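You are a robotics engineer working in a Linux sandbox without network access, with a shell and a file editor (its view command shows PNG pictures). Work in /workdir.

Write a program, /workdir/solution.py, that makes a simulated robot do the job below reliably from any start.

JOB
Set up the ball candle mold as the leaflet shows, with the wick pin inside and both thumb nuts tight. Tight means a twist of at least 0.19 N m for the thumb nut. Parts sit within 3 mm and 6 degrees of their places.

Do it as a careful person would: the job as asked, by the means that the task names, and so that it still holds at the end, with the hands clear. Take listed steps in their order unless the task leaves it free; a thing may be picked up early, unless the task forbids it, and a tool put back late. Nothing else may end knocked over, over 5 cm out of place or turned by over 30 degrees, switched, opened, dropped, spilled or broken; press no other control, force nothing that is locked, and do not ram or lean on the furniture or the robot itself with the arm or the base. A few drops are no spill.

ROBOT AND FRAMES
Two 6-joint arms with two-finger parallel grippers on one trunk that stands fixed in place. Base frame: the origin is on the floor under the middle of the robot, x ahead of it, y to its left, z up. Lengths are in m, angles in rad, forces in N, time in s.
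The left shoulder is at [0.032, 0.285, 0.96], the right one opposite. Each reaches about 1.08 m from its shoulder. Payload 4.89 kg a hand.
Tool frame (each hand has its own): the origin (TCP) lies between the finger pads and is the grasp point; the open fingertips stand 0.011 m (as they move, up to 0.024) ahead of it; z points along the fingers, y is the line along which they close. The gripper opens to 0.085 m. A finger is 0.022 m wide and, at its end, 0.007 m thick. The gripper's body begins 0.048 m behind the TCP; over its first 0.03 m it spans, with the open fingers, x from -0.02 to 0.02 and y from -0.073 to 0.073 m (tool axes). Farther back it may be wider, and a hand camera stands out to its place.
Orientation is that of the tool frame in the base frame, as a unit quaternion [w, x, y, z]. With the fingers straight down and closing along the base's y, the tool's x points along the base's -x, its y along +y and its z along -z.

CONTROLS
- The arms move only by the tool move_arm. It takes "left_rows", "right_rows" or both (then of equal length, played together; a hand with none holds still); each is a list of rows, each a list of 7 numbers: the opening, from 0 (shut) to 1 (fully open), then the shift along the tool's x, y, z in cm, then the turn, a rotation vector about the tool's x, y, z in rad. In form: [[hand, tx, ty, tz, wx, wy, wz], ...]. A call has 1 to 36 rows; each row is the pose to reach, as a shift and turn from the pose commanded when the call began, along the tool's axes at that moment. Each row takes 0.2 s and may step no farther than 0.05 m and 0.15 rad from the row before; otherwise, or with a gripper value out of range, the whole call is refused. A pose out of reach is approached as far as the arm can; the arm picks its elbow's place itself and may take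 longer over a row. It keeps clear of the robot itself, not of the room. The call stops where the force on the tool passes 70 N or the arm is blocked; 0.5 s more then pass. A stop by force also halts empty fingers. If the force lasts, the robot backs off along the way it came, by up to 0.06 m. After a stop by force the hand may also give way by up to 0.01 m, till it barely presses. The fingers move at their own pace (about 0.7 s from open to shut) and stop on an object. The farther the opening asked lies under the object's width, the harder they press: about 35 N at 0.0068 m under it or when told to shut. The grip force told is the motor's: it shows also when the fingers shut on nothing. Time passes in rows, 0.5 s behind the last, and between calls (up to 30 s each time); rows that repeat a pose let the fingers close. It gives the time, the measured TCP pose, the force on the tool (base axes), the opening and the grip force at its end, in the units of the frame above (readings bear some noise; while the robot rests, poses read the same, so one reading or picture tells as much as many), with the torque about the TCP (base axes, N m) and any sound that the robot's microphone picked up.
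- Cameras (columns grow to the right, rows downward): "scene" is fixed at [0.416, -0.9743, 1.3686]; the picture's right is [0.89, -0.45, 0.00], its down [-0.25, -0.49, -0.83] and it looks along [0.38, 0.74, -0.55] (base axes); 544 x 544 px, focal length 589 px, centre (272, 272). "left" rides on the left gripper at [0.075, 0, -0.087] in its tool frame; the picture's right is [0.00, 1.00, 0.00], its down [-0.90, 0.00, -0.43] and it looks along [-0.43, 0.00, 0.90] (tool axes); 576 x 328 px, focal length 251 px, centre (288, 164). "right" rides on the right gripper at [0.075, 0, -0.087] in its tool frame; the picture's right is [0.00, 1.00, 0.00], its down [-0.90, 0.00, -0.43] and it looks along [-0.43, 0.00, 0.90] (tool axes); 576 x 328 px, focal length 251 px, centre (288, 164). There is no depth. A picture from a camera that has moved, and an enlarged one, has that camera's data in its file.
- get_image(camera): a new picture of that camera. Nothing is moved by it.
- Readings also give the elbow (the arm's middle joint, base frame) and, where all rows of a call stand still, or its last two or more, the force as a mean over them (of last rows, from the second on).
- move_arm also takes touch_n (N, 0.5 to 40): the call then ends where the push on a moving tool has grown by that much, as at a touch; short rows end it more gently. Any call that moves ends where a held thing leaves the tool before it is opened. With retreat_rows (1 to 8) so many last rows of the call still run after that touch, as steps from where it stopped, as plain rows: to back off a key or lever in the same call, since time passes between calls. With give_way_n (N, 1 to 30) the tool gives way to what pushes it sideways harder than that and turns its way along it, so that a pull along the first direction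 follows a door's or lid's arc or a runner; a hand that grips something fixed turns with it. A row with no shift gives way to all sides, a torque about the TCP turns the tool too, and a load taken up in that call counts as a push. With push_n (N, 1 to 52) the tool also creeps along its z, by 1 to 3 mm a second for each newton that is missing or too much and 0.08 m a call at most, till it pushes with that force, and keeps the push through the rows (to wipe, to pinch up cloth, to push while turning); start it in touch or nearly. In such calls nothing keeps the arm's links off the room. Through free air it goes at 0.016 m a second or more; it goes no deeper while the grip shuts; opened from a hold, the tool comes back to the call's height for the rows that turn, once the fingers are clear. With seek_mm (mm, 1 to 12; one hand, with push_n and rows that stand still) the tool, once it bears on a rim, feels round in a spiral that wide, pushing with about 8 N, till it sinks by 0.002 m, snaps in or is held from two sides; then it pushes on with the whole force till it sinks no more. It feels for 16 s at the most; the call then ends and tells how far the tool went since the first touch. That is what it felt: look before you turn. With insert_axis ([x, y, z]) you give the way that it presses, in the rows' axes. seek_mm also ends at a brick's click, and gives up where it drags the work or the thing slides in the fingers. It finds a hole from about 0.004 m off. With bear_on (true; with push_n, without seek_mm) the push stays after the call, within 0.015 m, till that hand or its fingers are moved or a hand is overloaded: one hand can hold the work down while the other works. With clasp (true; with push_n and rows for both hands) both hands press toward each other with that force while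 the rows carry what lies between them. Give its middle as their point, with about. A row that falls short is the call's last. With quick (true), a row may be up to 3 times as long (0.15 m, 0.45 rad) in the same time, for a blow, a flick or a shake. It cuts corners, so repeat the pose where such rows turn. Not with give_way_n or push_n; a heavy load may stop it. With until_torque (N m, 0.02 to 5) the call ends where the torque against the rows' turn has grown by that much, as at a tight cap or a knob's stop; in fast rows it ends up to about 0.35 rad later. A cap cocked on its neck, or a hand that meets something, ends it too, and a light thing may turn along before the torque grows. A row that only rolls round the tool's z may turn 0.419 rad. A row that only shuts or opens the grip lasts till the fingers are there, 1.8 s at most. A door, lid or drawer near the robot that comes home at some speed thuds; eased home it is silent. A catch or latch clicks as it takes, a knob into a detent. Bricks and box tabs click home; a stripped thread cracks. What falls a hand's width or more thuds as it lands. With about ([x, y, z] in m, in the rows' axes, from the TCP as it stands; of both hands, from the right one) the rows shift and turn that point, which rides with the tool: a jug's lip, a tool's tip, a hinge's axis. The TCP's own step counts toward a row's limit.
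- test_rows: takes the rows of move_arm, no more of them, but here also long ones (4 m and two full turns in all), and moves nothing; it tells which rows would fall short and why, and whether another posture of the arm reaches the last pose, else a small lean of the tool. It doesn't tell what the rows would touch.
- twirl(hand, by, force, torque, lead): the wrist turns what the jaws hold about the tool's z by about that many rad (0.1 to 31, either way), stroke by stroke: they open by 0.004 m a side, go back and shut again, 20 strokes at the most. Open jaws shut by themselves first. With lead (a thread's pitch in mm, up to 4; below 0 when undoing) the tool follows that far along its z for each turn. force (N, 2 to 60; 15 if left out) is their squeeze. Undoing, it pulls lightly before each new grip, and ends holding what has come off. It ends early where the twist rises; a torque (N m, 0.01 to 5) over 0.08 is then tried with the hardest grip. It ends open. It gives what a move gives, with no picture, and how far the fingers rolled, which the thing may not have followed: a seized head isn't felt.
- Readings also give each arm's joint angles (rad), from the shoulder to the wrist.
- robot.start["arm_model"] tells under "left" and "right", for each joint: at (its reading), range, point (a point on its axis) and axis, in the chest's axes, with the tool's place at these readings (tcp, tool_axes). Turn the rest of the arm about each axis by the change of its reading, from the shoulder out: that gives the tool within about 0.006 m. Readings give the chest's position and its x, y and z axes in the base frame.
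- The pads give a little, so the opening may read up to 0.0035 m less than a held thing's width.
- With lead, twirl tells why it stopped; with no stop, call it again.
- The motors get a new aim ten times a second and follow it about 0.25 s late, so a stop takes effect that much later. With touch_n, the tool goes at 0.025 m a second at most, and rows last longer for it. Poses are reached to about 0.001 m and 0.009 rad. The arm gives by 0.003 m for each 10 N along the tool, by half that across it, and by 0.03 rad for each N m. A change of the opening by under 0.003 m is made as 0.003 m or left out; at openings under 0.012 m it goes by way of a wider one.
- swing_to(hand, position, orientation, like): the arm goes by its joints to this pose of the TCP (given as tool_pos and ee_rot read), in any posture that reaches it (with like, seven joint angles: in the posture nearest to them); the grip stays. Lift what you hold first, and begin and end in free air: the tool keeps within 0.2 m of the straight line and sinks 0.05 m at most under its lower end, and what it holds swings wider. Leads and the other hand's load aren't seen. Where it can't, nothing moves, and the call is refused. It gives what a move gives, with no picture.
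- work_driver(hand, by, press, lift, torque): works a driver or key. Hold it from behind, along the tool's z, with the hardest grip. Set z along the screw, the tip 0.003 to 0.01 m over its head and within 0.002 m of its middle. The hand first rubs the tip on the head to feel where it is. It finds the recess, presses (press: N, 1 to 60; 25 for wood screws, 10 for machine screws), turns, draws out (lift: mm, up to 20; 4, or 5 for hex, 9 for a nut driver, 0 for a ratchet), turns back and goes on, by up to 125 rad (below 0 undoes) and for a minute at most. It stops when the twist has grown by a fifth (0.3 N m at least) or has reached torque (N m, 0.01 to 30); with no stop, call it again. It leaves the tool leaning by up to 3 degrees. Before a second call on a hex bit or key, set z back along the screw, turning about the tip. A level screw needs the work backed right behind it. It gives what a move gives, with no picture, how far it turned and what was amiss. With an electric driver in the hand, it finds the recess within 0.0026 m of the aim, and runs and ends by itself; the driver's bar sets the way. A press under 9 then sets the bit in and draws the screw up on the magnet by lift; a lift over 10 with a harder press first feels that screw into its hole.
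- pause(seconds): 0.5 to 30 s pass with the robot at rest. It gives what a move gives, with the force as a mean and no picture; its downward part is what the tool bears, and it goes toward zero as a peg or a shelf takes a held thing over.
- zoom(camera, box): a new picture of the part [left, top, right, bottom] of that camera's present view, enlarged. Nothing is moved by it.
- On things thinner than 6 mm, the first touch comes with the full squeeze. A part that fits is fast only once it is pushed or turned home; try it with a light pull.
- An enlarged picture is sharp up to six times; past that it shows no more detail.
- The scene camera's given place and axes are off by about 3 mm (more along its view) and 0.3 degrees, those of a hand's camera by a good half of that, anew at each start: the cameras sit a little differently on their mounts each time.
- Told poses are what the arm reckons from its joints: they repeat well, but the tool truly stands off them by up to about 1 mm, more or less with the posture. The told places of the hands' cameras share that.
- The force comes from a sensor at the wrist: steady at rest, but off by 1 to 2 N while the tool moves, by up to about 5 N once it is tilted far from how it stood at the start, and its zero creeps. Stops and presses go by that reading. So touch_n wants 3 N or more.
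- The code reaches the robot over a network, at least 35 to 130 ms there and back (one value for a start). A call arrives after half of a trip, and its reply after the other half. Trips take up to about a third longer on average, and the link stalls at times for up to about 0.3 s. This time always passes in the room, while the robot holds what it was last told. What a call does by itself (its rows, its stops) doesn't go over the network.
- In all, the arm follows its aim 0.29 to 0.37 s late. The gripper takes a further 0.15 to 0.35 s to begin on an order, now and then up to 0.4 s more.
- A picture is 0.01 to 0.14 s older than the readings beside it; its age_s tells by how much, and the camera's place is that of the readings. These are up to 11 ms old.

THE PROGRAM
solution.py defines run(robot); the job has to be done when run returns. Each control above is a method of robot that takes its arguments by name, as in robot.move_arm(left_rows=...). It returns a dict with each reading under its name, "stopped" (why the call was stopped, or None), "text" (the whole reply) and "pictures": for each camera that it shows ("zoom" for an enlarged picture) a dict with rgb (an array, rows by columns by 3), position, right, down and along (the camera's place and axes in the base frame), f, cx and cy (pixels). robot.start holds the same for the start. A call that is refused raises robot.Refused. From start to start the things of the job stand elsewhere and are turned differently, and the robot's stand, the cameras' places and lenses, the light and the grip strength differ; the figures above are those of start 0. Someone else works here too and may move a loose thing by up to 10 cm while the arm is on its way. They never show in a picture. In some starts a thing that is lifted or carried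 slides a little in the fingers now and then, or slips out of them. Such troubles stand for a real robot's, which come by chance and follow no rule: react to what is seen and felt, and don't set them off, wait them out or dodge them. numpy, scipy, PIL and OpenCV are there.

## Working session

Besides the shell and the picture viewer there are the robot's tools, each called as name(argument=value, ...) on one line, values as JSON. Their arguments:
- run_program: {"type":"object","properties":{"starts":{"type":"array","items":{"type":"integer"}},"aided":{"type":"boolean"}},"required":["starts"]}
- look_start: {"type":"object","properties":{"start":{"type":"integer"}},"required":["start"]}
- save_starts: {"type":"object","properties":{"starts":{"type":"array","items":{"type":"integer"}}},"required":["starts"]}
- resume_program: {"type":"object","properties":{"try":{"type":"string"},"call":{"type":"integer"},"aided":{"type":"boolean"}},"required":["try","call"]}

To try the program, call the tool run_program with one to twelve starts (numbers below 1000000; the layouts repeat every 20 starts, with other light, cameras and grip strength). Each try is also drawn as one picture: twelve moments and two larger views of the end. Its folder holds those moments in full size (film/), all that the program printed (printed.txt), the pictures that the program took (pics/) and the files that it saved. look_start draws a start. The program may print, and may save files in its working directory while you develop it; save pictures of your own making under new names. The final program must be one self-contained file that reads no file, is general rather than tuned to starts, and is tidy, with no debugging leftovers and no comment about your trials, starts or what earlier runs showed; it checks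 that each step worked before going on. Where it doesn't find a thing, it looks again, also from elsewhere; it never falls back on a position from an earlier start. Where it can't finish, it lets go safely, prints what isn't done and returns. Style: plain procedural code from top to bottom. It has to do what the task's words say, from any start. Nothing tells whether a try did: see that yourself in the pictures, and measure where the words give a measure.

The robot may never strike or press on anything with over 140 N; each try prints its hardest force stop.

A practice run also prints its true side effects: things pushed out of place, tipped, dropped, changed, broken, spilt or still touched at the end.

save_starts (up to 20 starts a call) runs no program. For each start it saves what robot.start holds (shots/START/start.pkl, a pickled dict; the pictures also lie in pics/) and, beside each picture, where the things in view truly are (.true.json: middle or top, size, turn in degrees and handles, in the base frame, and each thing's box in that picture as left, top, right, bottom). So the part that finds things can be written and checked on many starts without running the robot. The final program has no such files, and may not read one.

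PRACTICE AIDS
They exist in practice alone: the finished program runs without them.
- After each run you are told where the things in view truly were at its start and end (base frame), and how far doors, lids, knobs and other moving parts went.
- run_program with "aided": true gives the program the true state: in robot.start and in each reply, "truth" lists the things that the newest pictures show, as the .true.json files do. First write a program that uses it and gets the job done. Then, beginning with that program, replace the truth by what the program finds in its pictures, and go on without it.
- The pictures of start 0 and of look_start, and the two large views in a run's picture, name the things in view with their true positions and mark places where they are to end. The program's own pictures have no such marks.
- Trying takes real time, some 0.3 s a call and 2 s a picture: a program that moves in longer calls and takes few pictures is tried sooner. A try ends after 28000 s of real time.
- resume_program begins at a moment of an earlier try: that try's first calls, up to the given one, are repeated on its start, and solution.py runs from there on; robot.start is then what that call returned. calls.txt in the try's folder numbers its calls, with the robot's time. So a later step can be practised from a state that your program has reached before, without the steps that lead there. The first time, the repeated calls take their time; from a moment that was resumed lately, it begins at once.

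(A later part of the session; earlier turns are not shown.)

```bash
cd /workdir && ls && cat src/a_head.py src/b_shapes.py
```

```text
D.pkl
base.py
build.py
dev.py
devtail.py
dv.py
exp1.py
exp2.py
exp3.py
lg.py
mont.py
off.pkl
old
pics
reach.py
rp.py
runs
shots
show.py
solution.py
src
start0
t1.py
t2.py
v.sh
"""Sets up the ball candle mold: lower half, wick pin, gasket, dome, two thumb nuts, pouring cup.

Parts are found by fitting their outlines to the hand cameras' pictures. Each is measured again in
the hand, lowered by touch and checked in its place; one that has moved or fallen is sought anew.
Poses are 4 x 4 matrices in the base frame. A part's own z axis points up as it sits in the mold.
"""
from types import SimpleNamespace

import cv2
import numpy as np
from scipy import ndimage
from scipy.spatial import cKDTree
from scipy.spatial.transform import Rotation

MM = 0.001
UP = np.array([0.0, 0.0, 1.0])
BENCH, BENCH_FRONT, WALL = 0.74, 0.70, 0.996
REGIONS = [(-0.05, 0.25), (-0.33, -0.03)]  # the bench's halves, from y to y
SIDES = {"left": 1, "right": -1}
OPEN = 0.085
STUD, PIN_TIP = 0.055, 0.125  # from the middle of the stand's foot
TWIST = 0.27  # N m
SURE, FAIR = 0.5, 0.33  # shares of a thing's edges that a picture has to show

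# The leaflet's order. For each part: its seat along and above the stand, the height over the seat at
# which it first meets something, and the thing that centres it.
SEATS = {"lower half": (0, 0.014, 0.018, "stand"), "wick pin": (0, 0.017, 0.004, "lower half"),
         "gasket": (0, 0.048, 0.014, "stand"), "dome": (0, 0.051, 0.011, "stand"),
         "first nut": (STUD, 0.061, 0.001, "stand"), "second nut": (-STUD, 0.061, 0.001, "stand"),
         "cup": (0, 0.085, 0.008, "dome")}
PARTS, NUTS = list(SEATS), ["first nut", "second nut"]

RNG = np.random.default_rng(0)
ARMS, SHAPES, THINGS = {}, {}, {}  # each arm's state, each thing's model and its pose as last seen


class Setback(Exception):
    """A step has gone wrong: time to look again and go on from what is there."""


# ---------------------------------------------------------------- poses

def pose(position=(0, 0, 0), turn=(0, 0, 0)):
    """The pose with that position and that rotation vector; many of either give many poses."""
    position, turn = np.broadcast_arrays(np.array(position, float), np.array(turn, float))
    result = np.zeros(turn.shape[:-1] + (4, 4)) + np.eye(4)
    result[..., :3, :3] = Rotation.from_rotvec(turn.reshape(-1, 3).copy()).as_matrix().reshape(turn.shape + (3,))
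    result[..., :3, 3] = position
    return result


def spin(angle):
    return pose(turn=np.multiply.outer(angle, UP))


def pointing(position, heading, lean):
    """The tool's pose with its fingers down, leaning by that angle toward that heading."""
    return pose(position) @ spin(heading) @ pose(turn=np.multiply.outer(np.pi - lean, [0, 1, 0]))


def moved(old, shift=(0, 0, 0), turn=(0, 0, 0)):
    """A pose shifted, and turned about its own origin, along the base axes."""
    result = pose(shift, turn) @ old
    result[..., :3, 3] = old[..., :3, 3] + shift
    return result


def to_base(frame, points):
    return points @ frame[:3, :3].T + frame[:3, 3]


def to_frame(frame, points):
    return (points - frame[:3, 3]) @ frame[:3, :3]


def unit(vectors):
    return vectors / (np.linalg.norm(vectors, axis=-1, keepdims=True) + 1e-12)


def turn_between(a, b):
    """The rotation vector, in base axes, that takes pose a to pose b."""
    return Rotation.from_matrix(b[:3, :3] @ a[:3, :3].T).as_rotvec()


def apart(a, b):
    """The distance and the angle between two poses."""
    return np.linalg.norm(b[:3, 3] - a[:3, 3]), np.linalg.norm(turn_between(a, b))


def tilt_of(frame):
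    return float(np.arccos(np.clip(frame[2, 2], -1, 1)))

# ---------------------------------------------------------------- shapes of the things (mm)

def along(line, step):
    """Evenly spaced points on a polyline, and its direction at each."""
    line = np.array(line, float)
    run = np.append(0, np.cumsum(np.linalg.norm(np.diff(line, axis=0), axis=1)))
    count = max(1, round(run[-1] / step))
    at = (np.arange(count) + 0.5) * run[-1] / count
    points = np.stack([np.interp(at, run, column) for column in line.T], 1)
    return points, unit(np.diff(line, axis=0))[np.searchsorted(run, at) - 1]


def arc(radius, start=0, end=360, centre=(0, 0)):
    angles = np.radians(np.linspace(start, end, 73))
    return [(centre[0] + radius * np.cos(a), centre[1] + radius * np.sin(a)) for a in angles]


def oblong(x0, x1, y0, y1):
    return [(x0, y0), (x1, y0), (x1, y1), (x0, y1), (x0, y0)]


def level(line, z):
    return [(x, y, z) for x, y in line]


def ring(radius, z, x=0, y=0):
    return level(arc(radius, centre=(x, y)), z)


def within(polygon, u, v):
    """Which of the points (u, v) lie inside the polygon."""
    raster = np.zeros((1200, 1200), np.uint8)
    cv2.fillPoly(raster, [np.int32(np.round(np.array(polygon) * 5) + 600)], 1)
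    return raster[np.int32(np.round(v * 5)) + 600, np.int32(np.round(u * 5)) + 600] > 0


def shape(edges, lathes, slabs, step, colour=None, is_round=False, rests=()):
    """A thing's model, in m. It is made of sharp edges, turned bodies (x, profile, the stretches of the
    profile that show as outlines) and flat bodies (outline, holes, bottom, top). Rests are the tilts
    at which it can lie on a level top when it is not upright."""
    points, tangents = map(np.vstack, zip(*[along(edge, step) for edge in edges]))
    walls = np.zeros((0, 5))
    for x, _, stretches in lathes:
        for stretch in stretches:
            spots, ways = along(stretch, step)
            walls = np.vstack([walls, np.column_stack([np.full(len(spots), x), spots, ways])])
    low = np.minimum(points.min(0), 0) - 3
    high = np.maximum(points.max(0), walls[:, 2].max(initial=0) * UP) + 3
    gx, gy, gz = np.meshgrid(*[np.arange(a, b, 0.5) for a, b in zip(low, high)], indexing="ij", sparse=True)
    solid = np.zeros((gx.size, gy.size, gz.size), bool)
    for x, profile, _ in lathes:
        solid |= within(profile, np.minimum(np.hypot(gx - x, gy), 100), gz)
    for border, holes, bottom, top in slabs:
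        face = within(border, gx, gy)
        for hole in holes:
            face &= ~within(hole, gx, gy)
        solid |= face & (gz >= bottom) & (gz <= top)
    core = ndimage.binary_erosion(solid)
    skin = RNG.permutation(np.argwhere(solid & ~core)) * 0.5 + low
    skin = skin[np.sort(np.unique(np.floor(skin / (1.6 * step)), axis=0, return_index=True)[1])]
    return SimpleNamespace(points=points * MM, tangents=tangents, walls=walls * [MM, MM, MM, 1, 1], rounding=0.0,
                           core=core, skin=skin * MM, low=low * MM, middle=(low + high) / 2 * MM,
                           size=np.linalg.norm(points - (low + high) / 2, axis=1).max() * MM,
                           colour=colour, is_round=is_round, rests=rests)


def make_shapes():
    studs = (-STUD / MM, STUD / MM)
    plate, board = oblong(-75, 75, -45, 45), oblong(-95, 95, -73.5, 73.5)
    rails = [oblong(x - 4, x + 4, -64.5, 6.5) for x in (-26, 26)]
    sockets = [(arc(13, centre=(60, 48.5)), [arc(9, centre=(60, 48.5))], 5, 13),
               (arc(11, centre=(8, 48.5)), [arc(8, centre=(8, 48.5))], 5, 8)]
    pegs = [(arc(2.5, centre=(x, 48.5)), [], 5, 15) for x in (-75, -33)]
    flange = arc(39, 15, 165) + [(-65, 10), (-65, -10)] + arc(39, 195, 345) + [(65, -10), (65, 10), (37.7, 10.1)]
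    holes = [arc(3.8, centre=(x, 0)) for x in studs]
    post = [(0, 13), (8, 13), (8, 44), (2.7, 44), (2.7, 61), (2.1, 62), (0, 62)]
    bowl = [(0, 0), (17, 0), *arc(31, -57, -7, (0, 34)), (31, 34), *arc(28, 0, -74, (0, 34)), (7.8, 3), (0, 3)]
    dome = [(31, 0), *arc(31, 7, 67), (12, 42), (9, 42), *arc(28, 71, 0)]
    pin = [(0, 0), (7, 0), (7, 3), (1.5, 3), (1.5, 104.5), (0.7, 108), (0, 108)]
    nut = [(3.2, 0), (7, 0), (7, 14), (12.4, 14), (12.4, 25), (11.5, 26), (3.2, 26)]
    cup = [(6, 0), (8.3, 0), (8.3, 8), (12.2, 8), (24, 26), (24, 35), (21.8, 35), (21.8, 26), (6, 8)]
    shapes = {
        "stand": shape([level(plate, 12.6), level(plate[1:3], 3.2), level(plate[3:], 3.2)]
                       + [ring(7.9, 43.8, x) for x in studs],
                       [(x, post, [post[1:3], post[3:5]]) for x in studs], [(plate, [], 2, 12.5)], 2.5, "teal"),
        "board": shape([level(board, 4.6)] + [level(rail, 14) for rail in rails] + [ring(11, 8, 8, 48.5)],
                       [], [(board, [], 0, 5)] + [(rail, [], 5, 14) for rail in rails] + sockets + pegs, 3.0),
        "lower half": shape([level(line, z) for line in [flange] + holes for z in (30.5, 33.7)]
                            + [ring(28.2, 33.8), ring(7.8, 6.6), ring(17, 0)], [(0, bowl, [bowl[1:75]])],
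                            [(flange, holes + [arc(28)], 30, 34)], 2.5, "steel", False, (0.95, np.pi)),
        "wick pin": shape([ring(7, 0.3), ring(7, 3), ring(1.5, 3.2), ring(0.7, 108) * 3],
                          [(0, pin, [pin[3:6], pin[4:6]])], [], 1.5, None, True, (1.52,)),
        "gasket": shape([level(line, z) for line in [flange, arc(28.1)] + holes for z in (0.5, 2.7)],
                        [], [(flange, holes + [arc(28)], 0, 3)], 2.5, "red"),
        "dome": shape([level(line, z) for line in [flange] + holes for z in (0.6, 3.7)]
                      + [ring(30.7, 4), ring(12, 28.5), ring(12, 41.9), ring(8.8, 41.6), ring(28, 0)],
                      [(0, dome, [dome[1:75]])], [(flange, holes + [arc(28)], 0, 4)], 2.5, "steel", False,
                      (2.18, np.pi)),
        "first nut": shape([ring(11.6, 26), ring(12.4, 14.5), ring(3.2, 26), ring(7, 0), ring(3.2, 0)],
                           [(0, nut, [nut[1:3], nut[3:5]])], [], 1.0, "gold", True, (1.57, 1.2, np.pi)),
        "cup": shape([ring(24, 35), ring(21.8, 35), ring(24, 26), ring(21.8, 26.5), ring(6, 8.7), ring(8.3, 0),
                      ring(6, 0)], [(0, cup, [cup[1:3], cup[3:6]])], [], 1.5, "gold", True, (1.03, np.pi)),
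    }
    shapes["second nut"] = shapes["first nut"]
    shapes["stand"].rounding = 1.1 * MM * np.isclose(shapes["stand"].points[:, 2], 12.6 * MM)
    shapes["wick pin"].size = 0.055
    return shapes


def fingertip(width):
    """How far the fingertips stand ahead of the TCP at that opening."""
    return 0.024 - 0.05685 + np.sqrt(0.05715 ** 2 - (width / 2 - 0.0058) ** 2)


def in_hand(points, width, margin):
    """Which points (tool frame) lie within the margin of the fingers, their links, the body or the camera."""
    x, y, z = points[..., 0], np.abs(points[..., 1]), points[..., 2]
    out, back, inner = y - width / 2, fingertip(width) - z, min(margin, 0.002)
    finger = (np.abs(x) < 0.011 + margin) & (back > -margin) & (back < 0.05) & (out > -inner) \
        & (out < 0.007 + 0.4 * back + margin)
    margin *= 2
    links = (np.abs(x) < 0.02 + margin) & (back > 0.037 - margin) & (z > -0.1) & (y < 0.073 + margin) \
        & (out < 0.02 + 1.2 * (back - 0.037) + margin) \
        & ((out > -inner - (back - 0.037) * width / 0.085) | (z < margin - 0.048))
    body = (np.hypot(x, y) < 0.04 + margin) & (z < margin - 0.098) & (z > -0.3)
    boxes = (np.abs(x - 0.019) < 0.078 + margin) & (y < 0.018 + margin) & (np.abs(z + 0.105) < 0.021 + margin)
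    return finger | links | body | boxes
```

```bash
cd /workdir && cat src/c_vision.py src/d_arms.py
```

```text
# ---------------------------------------------------------------- fitting shapes to pictures

def make_view(picture, camera, hands):
    """A picture with its camera's pose, its gradients and the hands (pose, opening) that may hide things."""
    rgb = np.asarray(picture["rgb"], np.float32)
    smooth = cv2.GaussianBlur(rgb, (0, 0), 0.7)
    grey = smooth.mean(2, keepdims=True)
    layers = grey + 2.0 * (smooth - grey)
    light = 32 * (cv2.GaussianBlur(grey, (0, 0), 8)[..., None] + 25)
    red, green, blue = np.log(smooth + 4).transpose(2, 0, 1)
    warm, deep = red - green, green - blue
    colours = {"teal": warm < -0.1, "red": (warm > 0.55) & (deep < warm), "gold": (deep > 0.75) & (warm < 0.75),
               "steel": np.abs(warm - 0.06) < 0.14, None: np.ones(warm.shape, bool)}
    return SimpleNamespace(rgb=rgb, camera=camera, hands=hands, f=picture["f"], colours=colours,
                           centre=np.array([picture["cx"], picture["cy"]]) - 0.5, size=np.array(rgb.shape[1::-1]),
                           du=cv2.Scharr(layers, -1, 1, 0) / light, dv=cv2.Scharr(layers, -1, 0, 1) / light)


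def project(view, points):
    local = to_frame(view.camera, points)
    return local[..., :2] / np.maximum(local[..., 2:], 0.01) * view.f + view.centre


def lookup(view, layer, points):
    """The layer's values where the points show, and zero off the picture."""
    u, v = np.moveaxis(np.int32(np.clip(project(view, points) + 1.5, 0, view.size + 1)), -1, 0)
    return np.pad(layer, 1)[v, u]


def in_core(model, points):
    """Which points, in a thing's own frame, lie well inside it."""
    cells = np.clip(np.int32((points - model.low) / (0.5 * MM) + 0.5), 0, np.array(model.core.shape) - 1)
    return model.core[cells[..., 0], cells[..., 1], cells[..., 2]]


def behind(eye, points, things):
    """Which points are hidden from the eye by the things (shape, pose)."""
    hidden, ways = np.zeros(len(points), bool), unit(eye - points)
    steps = np.cumsum(np.linspace(0.6, 2.0, 80))[:, None] * MM
    for model, place in things:
        to_middle = to_base(place, model.middle) - points
        near = np.flatnonzero(~hidden & (np.linalg.norm(np.cross(to_middle, ways), axis=1) < model.size + 0.01))
        starts, slopes = to_frame(place, points[near]), ways[near] @ place[:3, :3]
        hidden[near] = in_core(model, starts[:, None] + slopes[:, None] * steps).any(1)
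    return hidden


def visible(view, points, things):
    pixels, eye = project(view, points), view.camera[:3, 3]
    seen = ((pixels > 3) & (pixels < view.size - 4)).all(1)
    seen[seen] = ~behind(eye, points[seen], things)
    for tool, width in view.hands:
        starts, end = to_frame(tool, points[seen])[:, None], to_frame(tool, eye)
        rays = starts + (end - 0.03 * unit(end - starts) - starts) * np.linspace(0.02, 1, 60)[:, None]
        seen[seen] = ~in_hand(rays, width, 0.5 * MM).any(1)
    return seen


def outline(model, place, eye):
    """Points on the sharp edges and on the outlines of round walls as seen from the eye, each with
    the normal of the plane through the eye that touches the edge there."""
    x, radius, z, way_r, way_z = model.walls.T
    ex, ey, ez = to_frame(place, eye)
    outward = np.cross(model.tangents, UP)
    facing = (outward * ([ex, ey, ez] - model.points)).sum(1) > 0
    points, tangents = [model.points - outward * (model.rounding * facing)[:, None]], [model.tangents]
    cosine = (radius + way_r / way_z * (ez - z)) / np.hypot(ex - x, ey)
    for side in (-1, 1):
        angle = np.arctan2(ey, ex - x) + side * np.arccos(np.clip(cosine, -1, 1))
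        c, s, real = np.cos(angle), np.sin(angle), np.abs(cosine) < 0.95
        points.append(np.column_stack([x + radius * c, radius * s, z])[real])
        tangents.append(np.column_stack([way_r * c, way_r * s, way_z])[real])
    points = to_base(place, np.vstack(points))
    return points, unit(np.cross(np.vstack(tangents) @ place[:3, :3].T, points - eye))


def edge_strength(slope):
    return slope ** 2 / (slope ** 2 + 0.03 ** 2)


def edge_matches(view, model, place, others, span):
    """The visible outline points and their normals; for each the offsets (m) and strengths of the best
    picture edges within the span, and the size of a pixel there."""
    points, normals = outline(model, place, view.camera[:3, 3])
    seen = visible(view, points, [(model, place), *others])
    points, normals = points[seen], normals[seen]
    if len(points) == 0:
        return points, normals, np.zeros((0, 4)), np.zeros((0, 4)), np.zeros(0)
    across = normals @ view.camera[:3, :2]
    pixel = to_frame(view.camera, points)[:, 2] * np.linalg.norm(across, axis=1) / view.f
    across = unit(across)[:, None]
    sideways = across[..., ::-1] * [1, -1]
    count = int(min(span / pixel.mean(), 60)) + 3
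    spots = project(view, points)[:, None] + np.arange(-count, count + 1)[:, None] * across
    du, dv = (sum(cv2.remap(layer, np.float32(spots + k * sideways), None, cv2.INTER_LINEAR)
                  for k in (-1.2, 0, 1.2)) / 3 for layer in (view.du, view.dv))
    slope, askew = (np.linalg.norm(du * way[..., :1] + dv * way[..., 1:], axis=2) for way in (across, sideways))
    before, here, after = slope[:, :-2], slope[:, 1:-1], slope[:, 2:]
    peaks = np.maximum(here - 2 * askew[:, 1:-1], 0) * ((here > before) & (here >= after))
    offsets = np.arange(1 - count, count) + (after - before) / (2 * np.maximum(2 * here - before - after, 1e-6))
    best = np.argsort(-peaks, axis=1)[:, :4]
    return (points, normals, np.take_along_axis(offsets, best, 1) * pixel[:, None],
            edge_strength(np.take_along_axis(peaks, best, 1)), pixel)


def levers(points, normals, frame):
    """How far the points move along their normals with each shift and turn of the frame."""
    normals = normals @ frame[:3, :3]
    return np.hstack([normals, np.cross(to_frame(frame, points), normals)])


def best_step(matches, slack, gone, span, tries):
    """The change of the unknowns that brings most outline points onto picture edges, sought from many
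    random beginnings, and how well each point then lies."""
    shifts, offsets, strengths, pixel = map(np.concatenate, zip(*matches))
    steps = RNG.normal(size=(tries, len(slack))) * slack * np.linspace(0, 0.3 if gone.any() else 1, tries)[:, None]
    for blur in np.geomspace(max(span / 5, 0.3 * MM), 0.15 * MM, 10):
        width = np.hypot(blur, 0.5 * pixel)[:, None]
        likely = strengths * np.exp(-0.5 * ((offsets - (steps @ shifts.T)[..., None]) / width) ** 2)
        weight = 0.1 / (likely.sum(2) + 0.3) / width.T ** 2
        normal = (shifts.T * (weight * likely.sum(2))[:, None]) @ shifts + np.diag(slack ** -2)
        pull = (weight * (likely * offsets).sum(2)) @ shifts - gone / slack ** 2
        steps = np.linalg.solve(normal, pull[..., None])[..., 0]
    near = (strengths * np.exp(-0.25 * ((offsets - (steps @ shifts.T)[..., None]) / width) ** 2)).max(2)
    best = np.argmax(near.sum(1) - 2 * (((steps + gone) / slack) ** 2).sum(1))
    return steps[best], near[best]


def fit(views, model, guess, slack, others=(), frame=None, tries=60):
    """The pose near the guess that lays the model's edges best on those of the pictures, and the share
    of its visible edges that are there. Slack is how far it may be off, as shifts (m) and turns (rad)
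    of the frame: by default the base axes through its middle."""
    frame = pose(to_base(guess, model.middle)) if frame is None else frame
    slack, place, gone = np.array(slack, float), guess, np.zeros(6)
    span = 2 * slack[:3].max() + model.size * slack[3:].max() + MM
    for count, reach in ((tries, span), (tries // 2, 0.3 * span), (1, 0)):
        matches = [edge_matches(view, model, place, others, reach + MM) for view in views]
        step, near = best_step([(levers(*m[:2], frame), *m[2:]) for m in matches], slack, gone, reach, count)
        place, gone = frame @ pose(step[:3], step[3:]) @ np.linalg.inv(frame) @ place, gone + step
    return place, near.sum() / (len(near) + 20)


def fit_mount(views, model, place):
    """From pictures of one thing on the bench, taken all round with one camera: the error of that
    camera's mount, the thing's pose and the share of its edges that are there."""
    slack = np.array([4 * MM, 4 * MM, 0.1 * MM, 1e-3, 1e-3, 0.02] + [2 * MM] * 3 + [0.003] * 3)
    mount, gone = np.eye(4), np.zeros(12)
    for count, reach in ((150, 7 * MM), (50, 2 * MM), (1, 0)):
        matches = []
        for view in views:
            points, normals, *rest = edge_matches(view, model, place, [], reach + MM)
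            matches.append((np.hstack([levers(points, normals, place), -levers(points, normals, view.camera)]), *rest))
        step, near = best_step(matches, slack, gone, reach, count)
        place, mount, gone = place @ pose(step[:3], step[3:6]), mount @ pose(step[6:9], step[9:]), gone + step
        for view in views:
            view.camera = view.camera @ pose(step[6:9], step[9:])
    return mount, place, near.sum() / (len(near) + 20)


# ---------------------------------------------------------------- searching the bench

def search_layers(view, model, others):
    """Picture edges by direction (8 layers), thickened, and last the thing's colour where no other
    known thing accounts for it."""
    pixel = (view.camera[2, 3] - BENCH) * 1.15 / view.f
    reach = cv2.getStructuringElement(cv2.MORPH_ELLIPSE, (2 * round(0.0017 / pixel) + 1,) * 2)
    layers = []
    for angle in np.arange(8) * np.pi / 8:
        c, s = np.float32([np.cos(angle), np.sin(angle)])
        slope = np.linalg.norm(view.du * c + view.dv * s, axis=2) - 2 * np.linalg.norm(view.dv * c - view.du * s, axis=2)
        layers.append(cv2.GaussianBlur(cv2.dilate(edge_strength(np.maximum(slope, 0)), reach), (0, 0), MM / pixel))
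    colour = np.float32(view.colours[model.colour])
    for other, place in others:
        if model.colour and other.colour == model.colour:
            for u, v in np.clip(project(view, to_base(place, other.skin)), -99, 9999):
                cv2.circle(colour, (round(u), round(v)), round(0.003 / pixel), 0, -1)
    return np.array([*(layers - 0.6 * np.mean(layers, 0)), colour], np.float32)


def orientations(model, tilts):
    """Turns that cover every heading, and every spin that matters, at those tilts."""
    step = min(0.3, 0.0065 / model.size)
    spins = [0] if model.is_round else np.arange(-np.pi / 2, np.pi / 2, step * (1.7 if max(tilts) > 0 else 0.8))
    step *= 1 if model.is_round else 2.5
    return [pose(turn=tilt * np.array([-np.sin(heading), np.cos(heading), 0])) @ spin(angle)
            for tilt in tilts for angle in spins
            for heading in np.linspace(0, 2 * np.pi, max(1, round(2 * np.pi * np.sin(tilt) / step)), endpoint=False)]


def coarse_scores(view, layers, model, turned, middles, count):
    """How well the thing, turned like that, matches the layers with its middle at each of the places."""
    middle, eye = middles.mean(0), view.camera[:3, 3]
    place = pose(middle) @ turned @ pose(-model.middle)
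    points, normals = outline(model, place, eye)
    chosen = RNG.permutation(len(points))[:2 * count]
    chosen = chosen[~behind(eye, points[chosen], [(model, place)])][:count]
    across = normals[chosen] @ view.camera[:3, :2]
    layer, points = np.round(np.arctan2(across[:, 1], across[:, 0]) * 8 / np.pi).astype(int) % 8, points[chosen]
    if model.colour not in (None, "steel"):
        layer = np.append(layer, [8] * (count // 4))
        points = np.vstack([points, to_base(place, model.skin[:count // 4])])
    spots, starts = np.float32((points - middle) @ view.camera[:3, :3]), np.float32(to_frame(view.camera, middles))
    scale = view.f / (starts[:, 2:] + spots[:, 2])
    u, v = (np.int32(np.clip((starts[:, k, None] + spots[:, k]) * scale + float(view.centre[k] + 0.5),
                             0, view.size[k] - 1)) for k in (0, 1))
    return layers[layer, v, u].sum(1) / max(len(layer), 1)


def plausibility(views, model, place, others):
    """Less than 1 for a pose that lies inside other things, or where the thing's colour doesn't show."""
    points = to_base(place, model.middle + 0.93 * (model.skin[:200] - model.middle))
    inside = np.any([points[:, 2] < BENCH - 0.002] + [in_core(other, to_frame(at, points)) for other, at in others], 0)
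    hits = np.concatenate([lookup(view, view.colours[model.colour], points[visible(view, points, others)])
                           for view in views])
    coloured = 1 if model.colour in (None, "steel") else hits.sum() / (len(hits) + 1)
    return min(1, coloured / 0.7) * np.interp(inside.mean(), [0.2, 0.4], [1, 0])


def search(views, model, region, tilts, others):
    """The best poses (score, pose) of a thing lying at one of those tilts, with its middle over the region
    (y from, y to) of the bench, on the bench itself or on the other things."""
    layers = [search_layers(view, model, others) for view in views]
    grid = np.mgrid[BENCH_FRONT:WALL:0.003, region[0]:region[1]:0.003].reshape(2, -1).T
    for view, layer in zip(views, layers):
        distance = cv2.distanceTransform(np.uint8(cv2.blur(layer[8], (3, 3)) < 0.6), cv2.DIST_L2, 3)
        spots = np.column_stack([grid, np.full(len(grid), BENCH + 0.03)])
        reach = (model.size / 2 + 0.035) * view.f / to_frame(view.camera, spots)[:, 2]
        grid = grid[lookup(view, distance, spots) < reach]
    if len(grid) == 0:
        return []
    heights = np.vstack([[[0, 0, BENCH]]] + [to_base(place, other.skin[:400]) for other, place in others])
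    under = cKDTree(heights[:, :2]).query_ball_point(grid, max(0.012, model.size / 2))
    support = np.array([min(heights[near, 2].max(initial=BENCH + 0.006), BENCH + 0.075) for near in under])
    feet = np.vstack([np.column_stack([grid[support >= z], np.full((support >= z).sum(), z)])
                      for z in np.arange(BENCH + 0.001, support.max() + 0.004, 0.004)])
    found = []
    for turned in orientations(model, tilts):
        middles = feet - UP * ((model.skin - model.middle) @ turned[2, :3]).min()
        for count, keep in ((16, len(feet) // 30 + 50), (70, 12)):
            scores = sum(coarse_scores(view, layer, model, turned, middles, count) for view, layer in zip(views, layers))
            best = np.argsort(-scores)[:keep]
            middles, scores = middles[best], scores[best]
        found += [(score, middle, turned) for score, middle in zip(scores, middles)]
    tried, results = [], []
    for _, middle, turned in sorted(found, key=lambda item: -item[0]):
        if len(tried) < (6 if max(tilts) == 0 else 24) and not any(
                np.linalg.norm(middle - m) + model.size * np.linalg.norm(turn_between(t, turned)) < 0.012
                for m, t in tried):
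            tried.append((middle, turned))
            place, score = fit(views, model, pose(middle) @ turned @ pose(-model.middle),
                               [0.002] * 3 + [0.004 / model.size] * 3, others, tries=24)
            results.append((score * plausibility(views, model, place, others), place))
    return results



# ---------------------------------------------------------------- what the arms can reach

def posture(hand, tools):
    """For tool poses: how far the arm is stretched, how far its last joint is rolled, and points along
    the wrist's housing, from the hand to the forearm."""
    shoulder, way = np.array([0.06, 0.42 * SIDES[hand], 0.96]), tools[..., :3, 2]
    wrist = tools[..., :3, 3] - 0.242 * way
    x, y, _ = np.moveaxis(wrist - shoulder, -1, 0)
    heading = np.arctan2(y, x) + SIDES[hand] * np.arcsin(0.1333 / np.hypot(x, y))
    across = np.stack([-np.sin(heading), np.cos(heading), 0 * heading], -1)
    link = unit(np.cross(across, way))
    housing = np.stack([wrist] + [wrist + 0.0997 * link + offset * SIDES[hand] * across for offset in (0, 0.07, 0.1333)], -2)
    roll = np.arctan2(-(link * tools[..., :3, 1]).sum(-1), (link * tools[..., :3, 0]).sum(-1))
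    return np.linalg.norm(housing[..., -1, :] - shoulder, axis=-1), roll, housing


def room_gap(points):
    """How far points are from the bench, the wall, the leaning leaflet and the next table with its things."""
    x, y, z = np.moveaxis(points, -1, 0)
    before = 0.44 * (z - BENCH) - 0.9 * (x - 0.715)
    blocks = [[y + 0.303, np.abs(before + 0.032) - 0.032, z - 1.005], [y + 0.335, before, z - 1.005],
              [0.28 - y, z - 0.8], [0.4 - y, 0.72 - x, z - 1.02]]
    return np.minimum.reduce([z - BENCH, WALL - x] + [np.linalg.norm(np.maximum(sides, 0), axis=0) for sides in blocks])


def hand_balls(hand, tools, width):
    """Centres and radii of balls that cover the fingertips' corners, knuckles, camera, body and wrist."""
    out = width / 2 + 0.007
    balls = np.array([(x, y, fingertip(width) - 0.002, 0) for x in (-0.011, 0.011) for y in (-out, out)]
                     + [(0, y, -0.07, 0.022) for y in (-0.05, 0.05)]
                     + [(0.08, 0, -0.1, 0.028), (-0.04, 0, -0.1, 0.024), (0, 0, -0.13, 0.043)])
    centres = balls[:, :3] @ np.swapaxes(tools[..., :3, :3], -1, -2) + tools[..., None, :3, 3]
    return np.concatenate([centres, posture(hand, tools)[2]], -2), np.append(balls[:, 3], [0.046, 0.05, 0.05, 0.05])


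def strain(hand, tools, width, reach=0.808):
    """How awkward the tool poses are for the arm: infinite out of reach or against the room or the other hand."""
    stretch, roll, _ = posture(hand, tools)
    centres, radii = hand_balls(hand, tools, width)
    gaps = room_gap(centres) - radii
    other = "left" if hand == "right" else "right"
    nearest = cKDTree(hand_balls(other, ARMS[other].tool, OPEN)[0]).query(centres[..., 8:11, :])[0].min(-1)
    cost = (np.maximum(stretch - 0.76, 0) / 0.05) ** 2 + 0.03 * roll ** 2 + np.exp(-gaps[..., 4:].min(-1).clip(0) / 0.006)
    return np.where((stretch < reach) & (np.abs(roll) < 2.95) & (gaps.min(-1) > 0) & (nearest > 0.11), cost, np.inf)


def skins(without=()):
    """Points all over the known things."""
    return np.vstack([[[0, 0, 0]]] + [to_base(place, SHAPES[name].skin) for name, place in THINGS.items()
                                      if name not in without])


def collides(tool, width, points, margin):
    return in_hand(to_frame(tool, points), width, margin).any()


# ---------------------------------------------------------------- moving the arms

def note(reply):
    """Keeps the arms' readings."""
    for hand, arm in ARMS.items():
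        if hand + "_ee_rot" in reply:
            turn = Rotation.from_quat(np.roll(reply[hand + "_ee_rot"], -1)).as_rotvec()
            arm.tool, arm.width = pose(arm.offset + reply[hand + "_tool_pos"], turn), reply[hand + "_opening"]
    return reply


def follow(robot, hand, path, step=0.04, **options):
    """Moves the tool through the poses, with the fingers as last asked. Tells whether something stopped it."""
    arm = ARMS[hand]
    poses = [arm.tool]
    for end in path:
        start = poses[-1]
        shift, turn = end[:3, 3] - start[:3, 3], turn_between(start, end)
        count = int(max(np.linalg.norm(shift) / step, np.linalg.norm(turn) / 0.135)) + 1
        poses += [moved(start, shift * k / count, turn * k / count) for k in range(1, count + 1)]
    for first in range(0, len(poses) - 1, 20):
        rows = [[arm.opening / OPEN, *(100 * local[:3, 3]), *turn_between(np.eye(4), local)]
                for local in np.linalg.inv(poses[first]) @ np.array(poses[first + 1:first + 21])]
        stopped = note(robot.move_arm(**{hand + "_rows": np.round(rows, 5).tolist()}, **options))["stopped"]
        if arm.load and (arm.width < 0.6 * arm.grip.width or "left the tool" in (stopped or "")):
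            name, arm.load = arm.load, None
            THINGS[name] = arm.tool @ arm.held
            raise Setback(f"the {name} has slipped out of the fingers")
        if stopped:
            return True
    return False


def set_fingers(robot, hand, opening):
    ARMS[hand].opening = opening
    follow(robot, hand, [ARMS[hand].tool])


def settle(robot, hand, target):
    """Brings the tool to a near pose within half a millimetre; tiny tilts free joints that stick."""
    arm = ARMS[hand]
    if follow(robot, hand, [target], 0.005, touch_n=8):
        raise Setback("the hand has met something")
    for attempt in range(6):
        shift, turn = target[:3, 3] - arm.tool[:3, 3], turn_between(arm.tool, target)
        if np.linalg.norm(shift * [1, 1, 0.3]) < (0.5 + 0.05 * attempt) * MM and np.linalg.norm(turn) < 0.009:
            return
        follow(robot, hand, [moved(arm.tool, 0.7 * shift, 0.5 * turn + RNG.uniform(-0.003, 0.003, 3) * [1, 1, 0])])


def glide(hand, start, end, bulge):
    """Tool poses from one to the other, bulging out on the way, with the last joint rolling the way it can."""
    rolls = posture(hand, np.array([start, end]))[1]
    swing = abs(rolls[1] - rolls[0]) + np.linalg.norm(end[:3, 2] - start[:3, 2])
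    share = np.linspace(0, 1, int(max(apart(start, end)[0] / 0.015, swing / 0.1)) + 3)[:, None]
    tools = pose(start[:3, 3] + share * (end - start)[:3, 3] + np.sin(np.pi * share) * bulge)
    way = unit(start[:3, 2] + share * (end - start)[:3, 2])
    side = unit(np.cross(way, [-1, 0, 0]))
    tools[:, :3, :3] = np.stack([np.cross(side, way), side, way], -1)
    return tools @ spin(rolls[0] + share[:, 0] * (rolls[1] - rolls[0]) - posture(hand, tools)[1])


def travel(robot, hand, end, opening=None):
    """Goes straight up, across and straight down to the pose, by the shortest such way that clears everything."""
    arm = ARMS[hand]
    points = skins([arm.load])
    tree, width = cKDTree(points), arm.width if opening is None else opening
    load = to_base(arm.held, SHAPES[arm.load].skin) if arm.load else None

    def blocked(tool):
        if arm.load and (room_gap(to_base(tool, load)).min() < 0.008 or to_base(tool, load)[:, 0].mean() < BENCH_FRONT + 0.02
                         or tree.query(to_base(tool, load), distance_upper_bound=0.009)[0].min() < 1):
            return True
        return collides(tool, width, points, 0.007)

    bulges = np.array([(0, 0, 0), (-0.03, 0, 0), (-0.06, 0, 0), (0, 0.04, 0), (0, -0.04, 0), (-0.04, 0.08, 0)])
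    ways = [(rise, bulge) for rise in np.arange(0, 0.24, 0.008) for bulge in bulges]
    for rise, bulge in sorted(ways, key=lambda way: way[0] + np.linalg.norm(way[1])):
        height = min(arm.tool[2, 3], end[2, 3]) + rise
        path = glide(hand, *[moved(tool, UP * max(0, height - tool[2, 3])) for tool in (arm.tool, end)], bulge)
        if np.isfinite(strain(hand, path[1:], width, 0.816)).all() and not any(map(blocked, path)):
            break
    else:
        raise Setback("there is no clear way for the hand")
    if path[0, 2, 3] > arm.tool[2, 3] + 0.002 and follow(robot, hand, path[:1], 0.01):
        raise Setback("the hand is held back")
    arm.opening = arm.opening if opening is None else opening
    if follow(robot, hand, path[1:]) or apart(arm.tool, path[-1])[0] > 0.01:
        raise Setback("the hand has not arrived")
    settle(robot, hand, end) if arm.load else follow(robot, hand, [end], 0.01)


def home(hand):
    """Where a hand waits: clear of the bench, with all of it in view."""
    return moved(pointing((0.68, 0.22 * SIDES[hand], 1.07), 0, 0.32), turn=(-0.4 * SIDES[hand], 0, 0))


def at_home(hand):
    distance, angle = apart(ARMS[hand].tool, home(hand))
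    return distance < 0.01 and angle < 0.05


def go_home(robot, hand):
    if not at_home(hand):
        travel(robot, hand, home(hand), OPEN)
```

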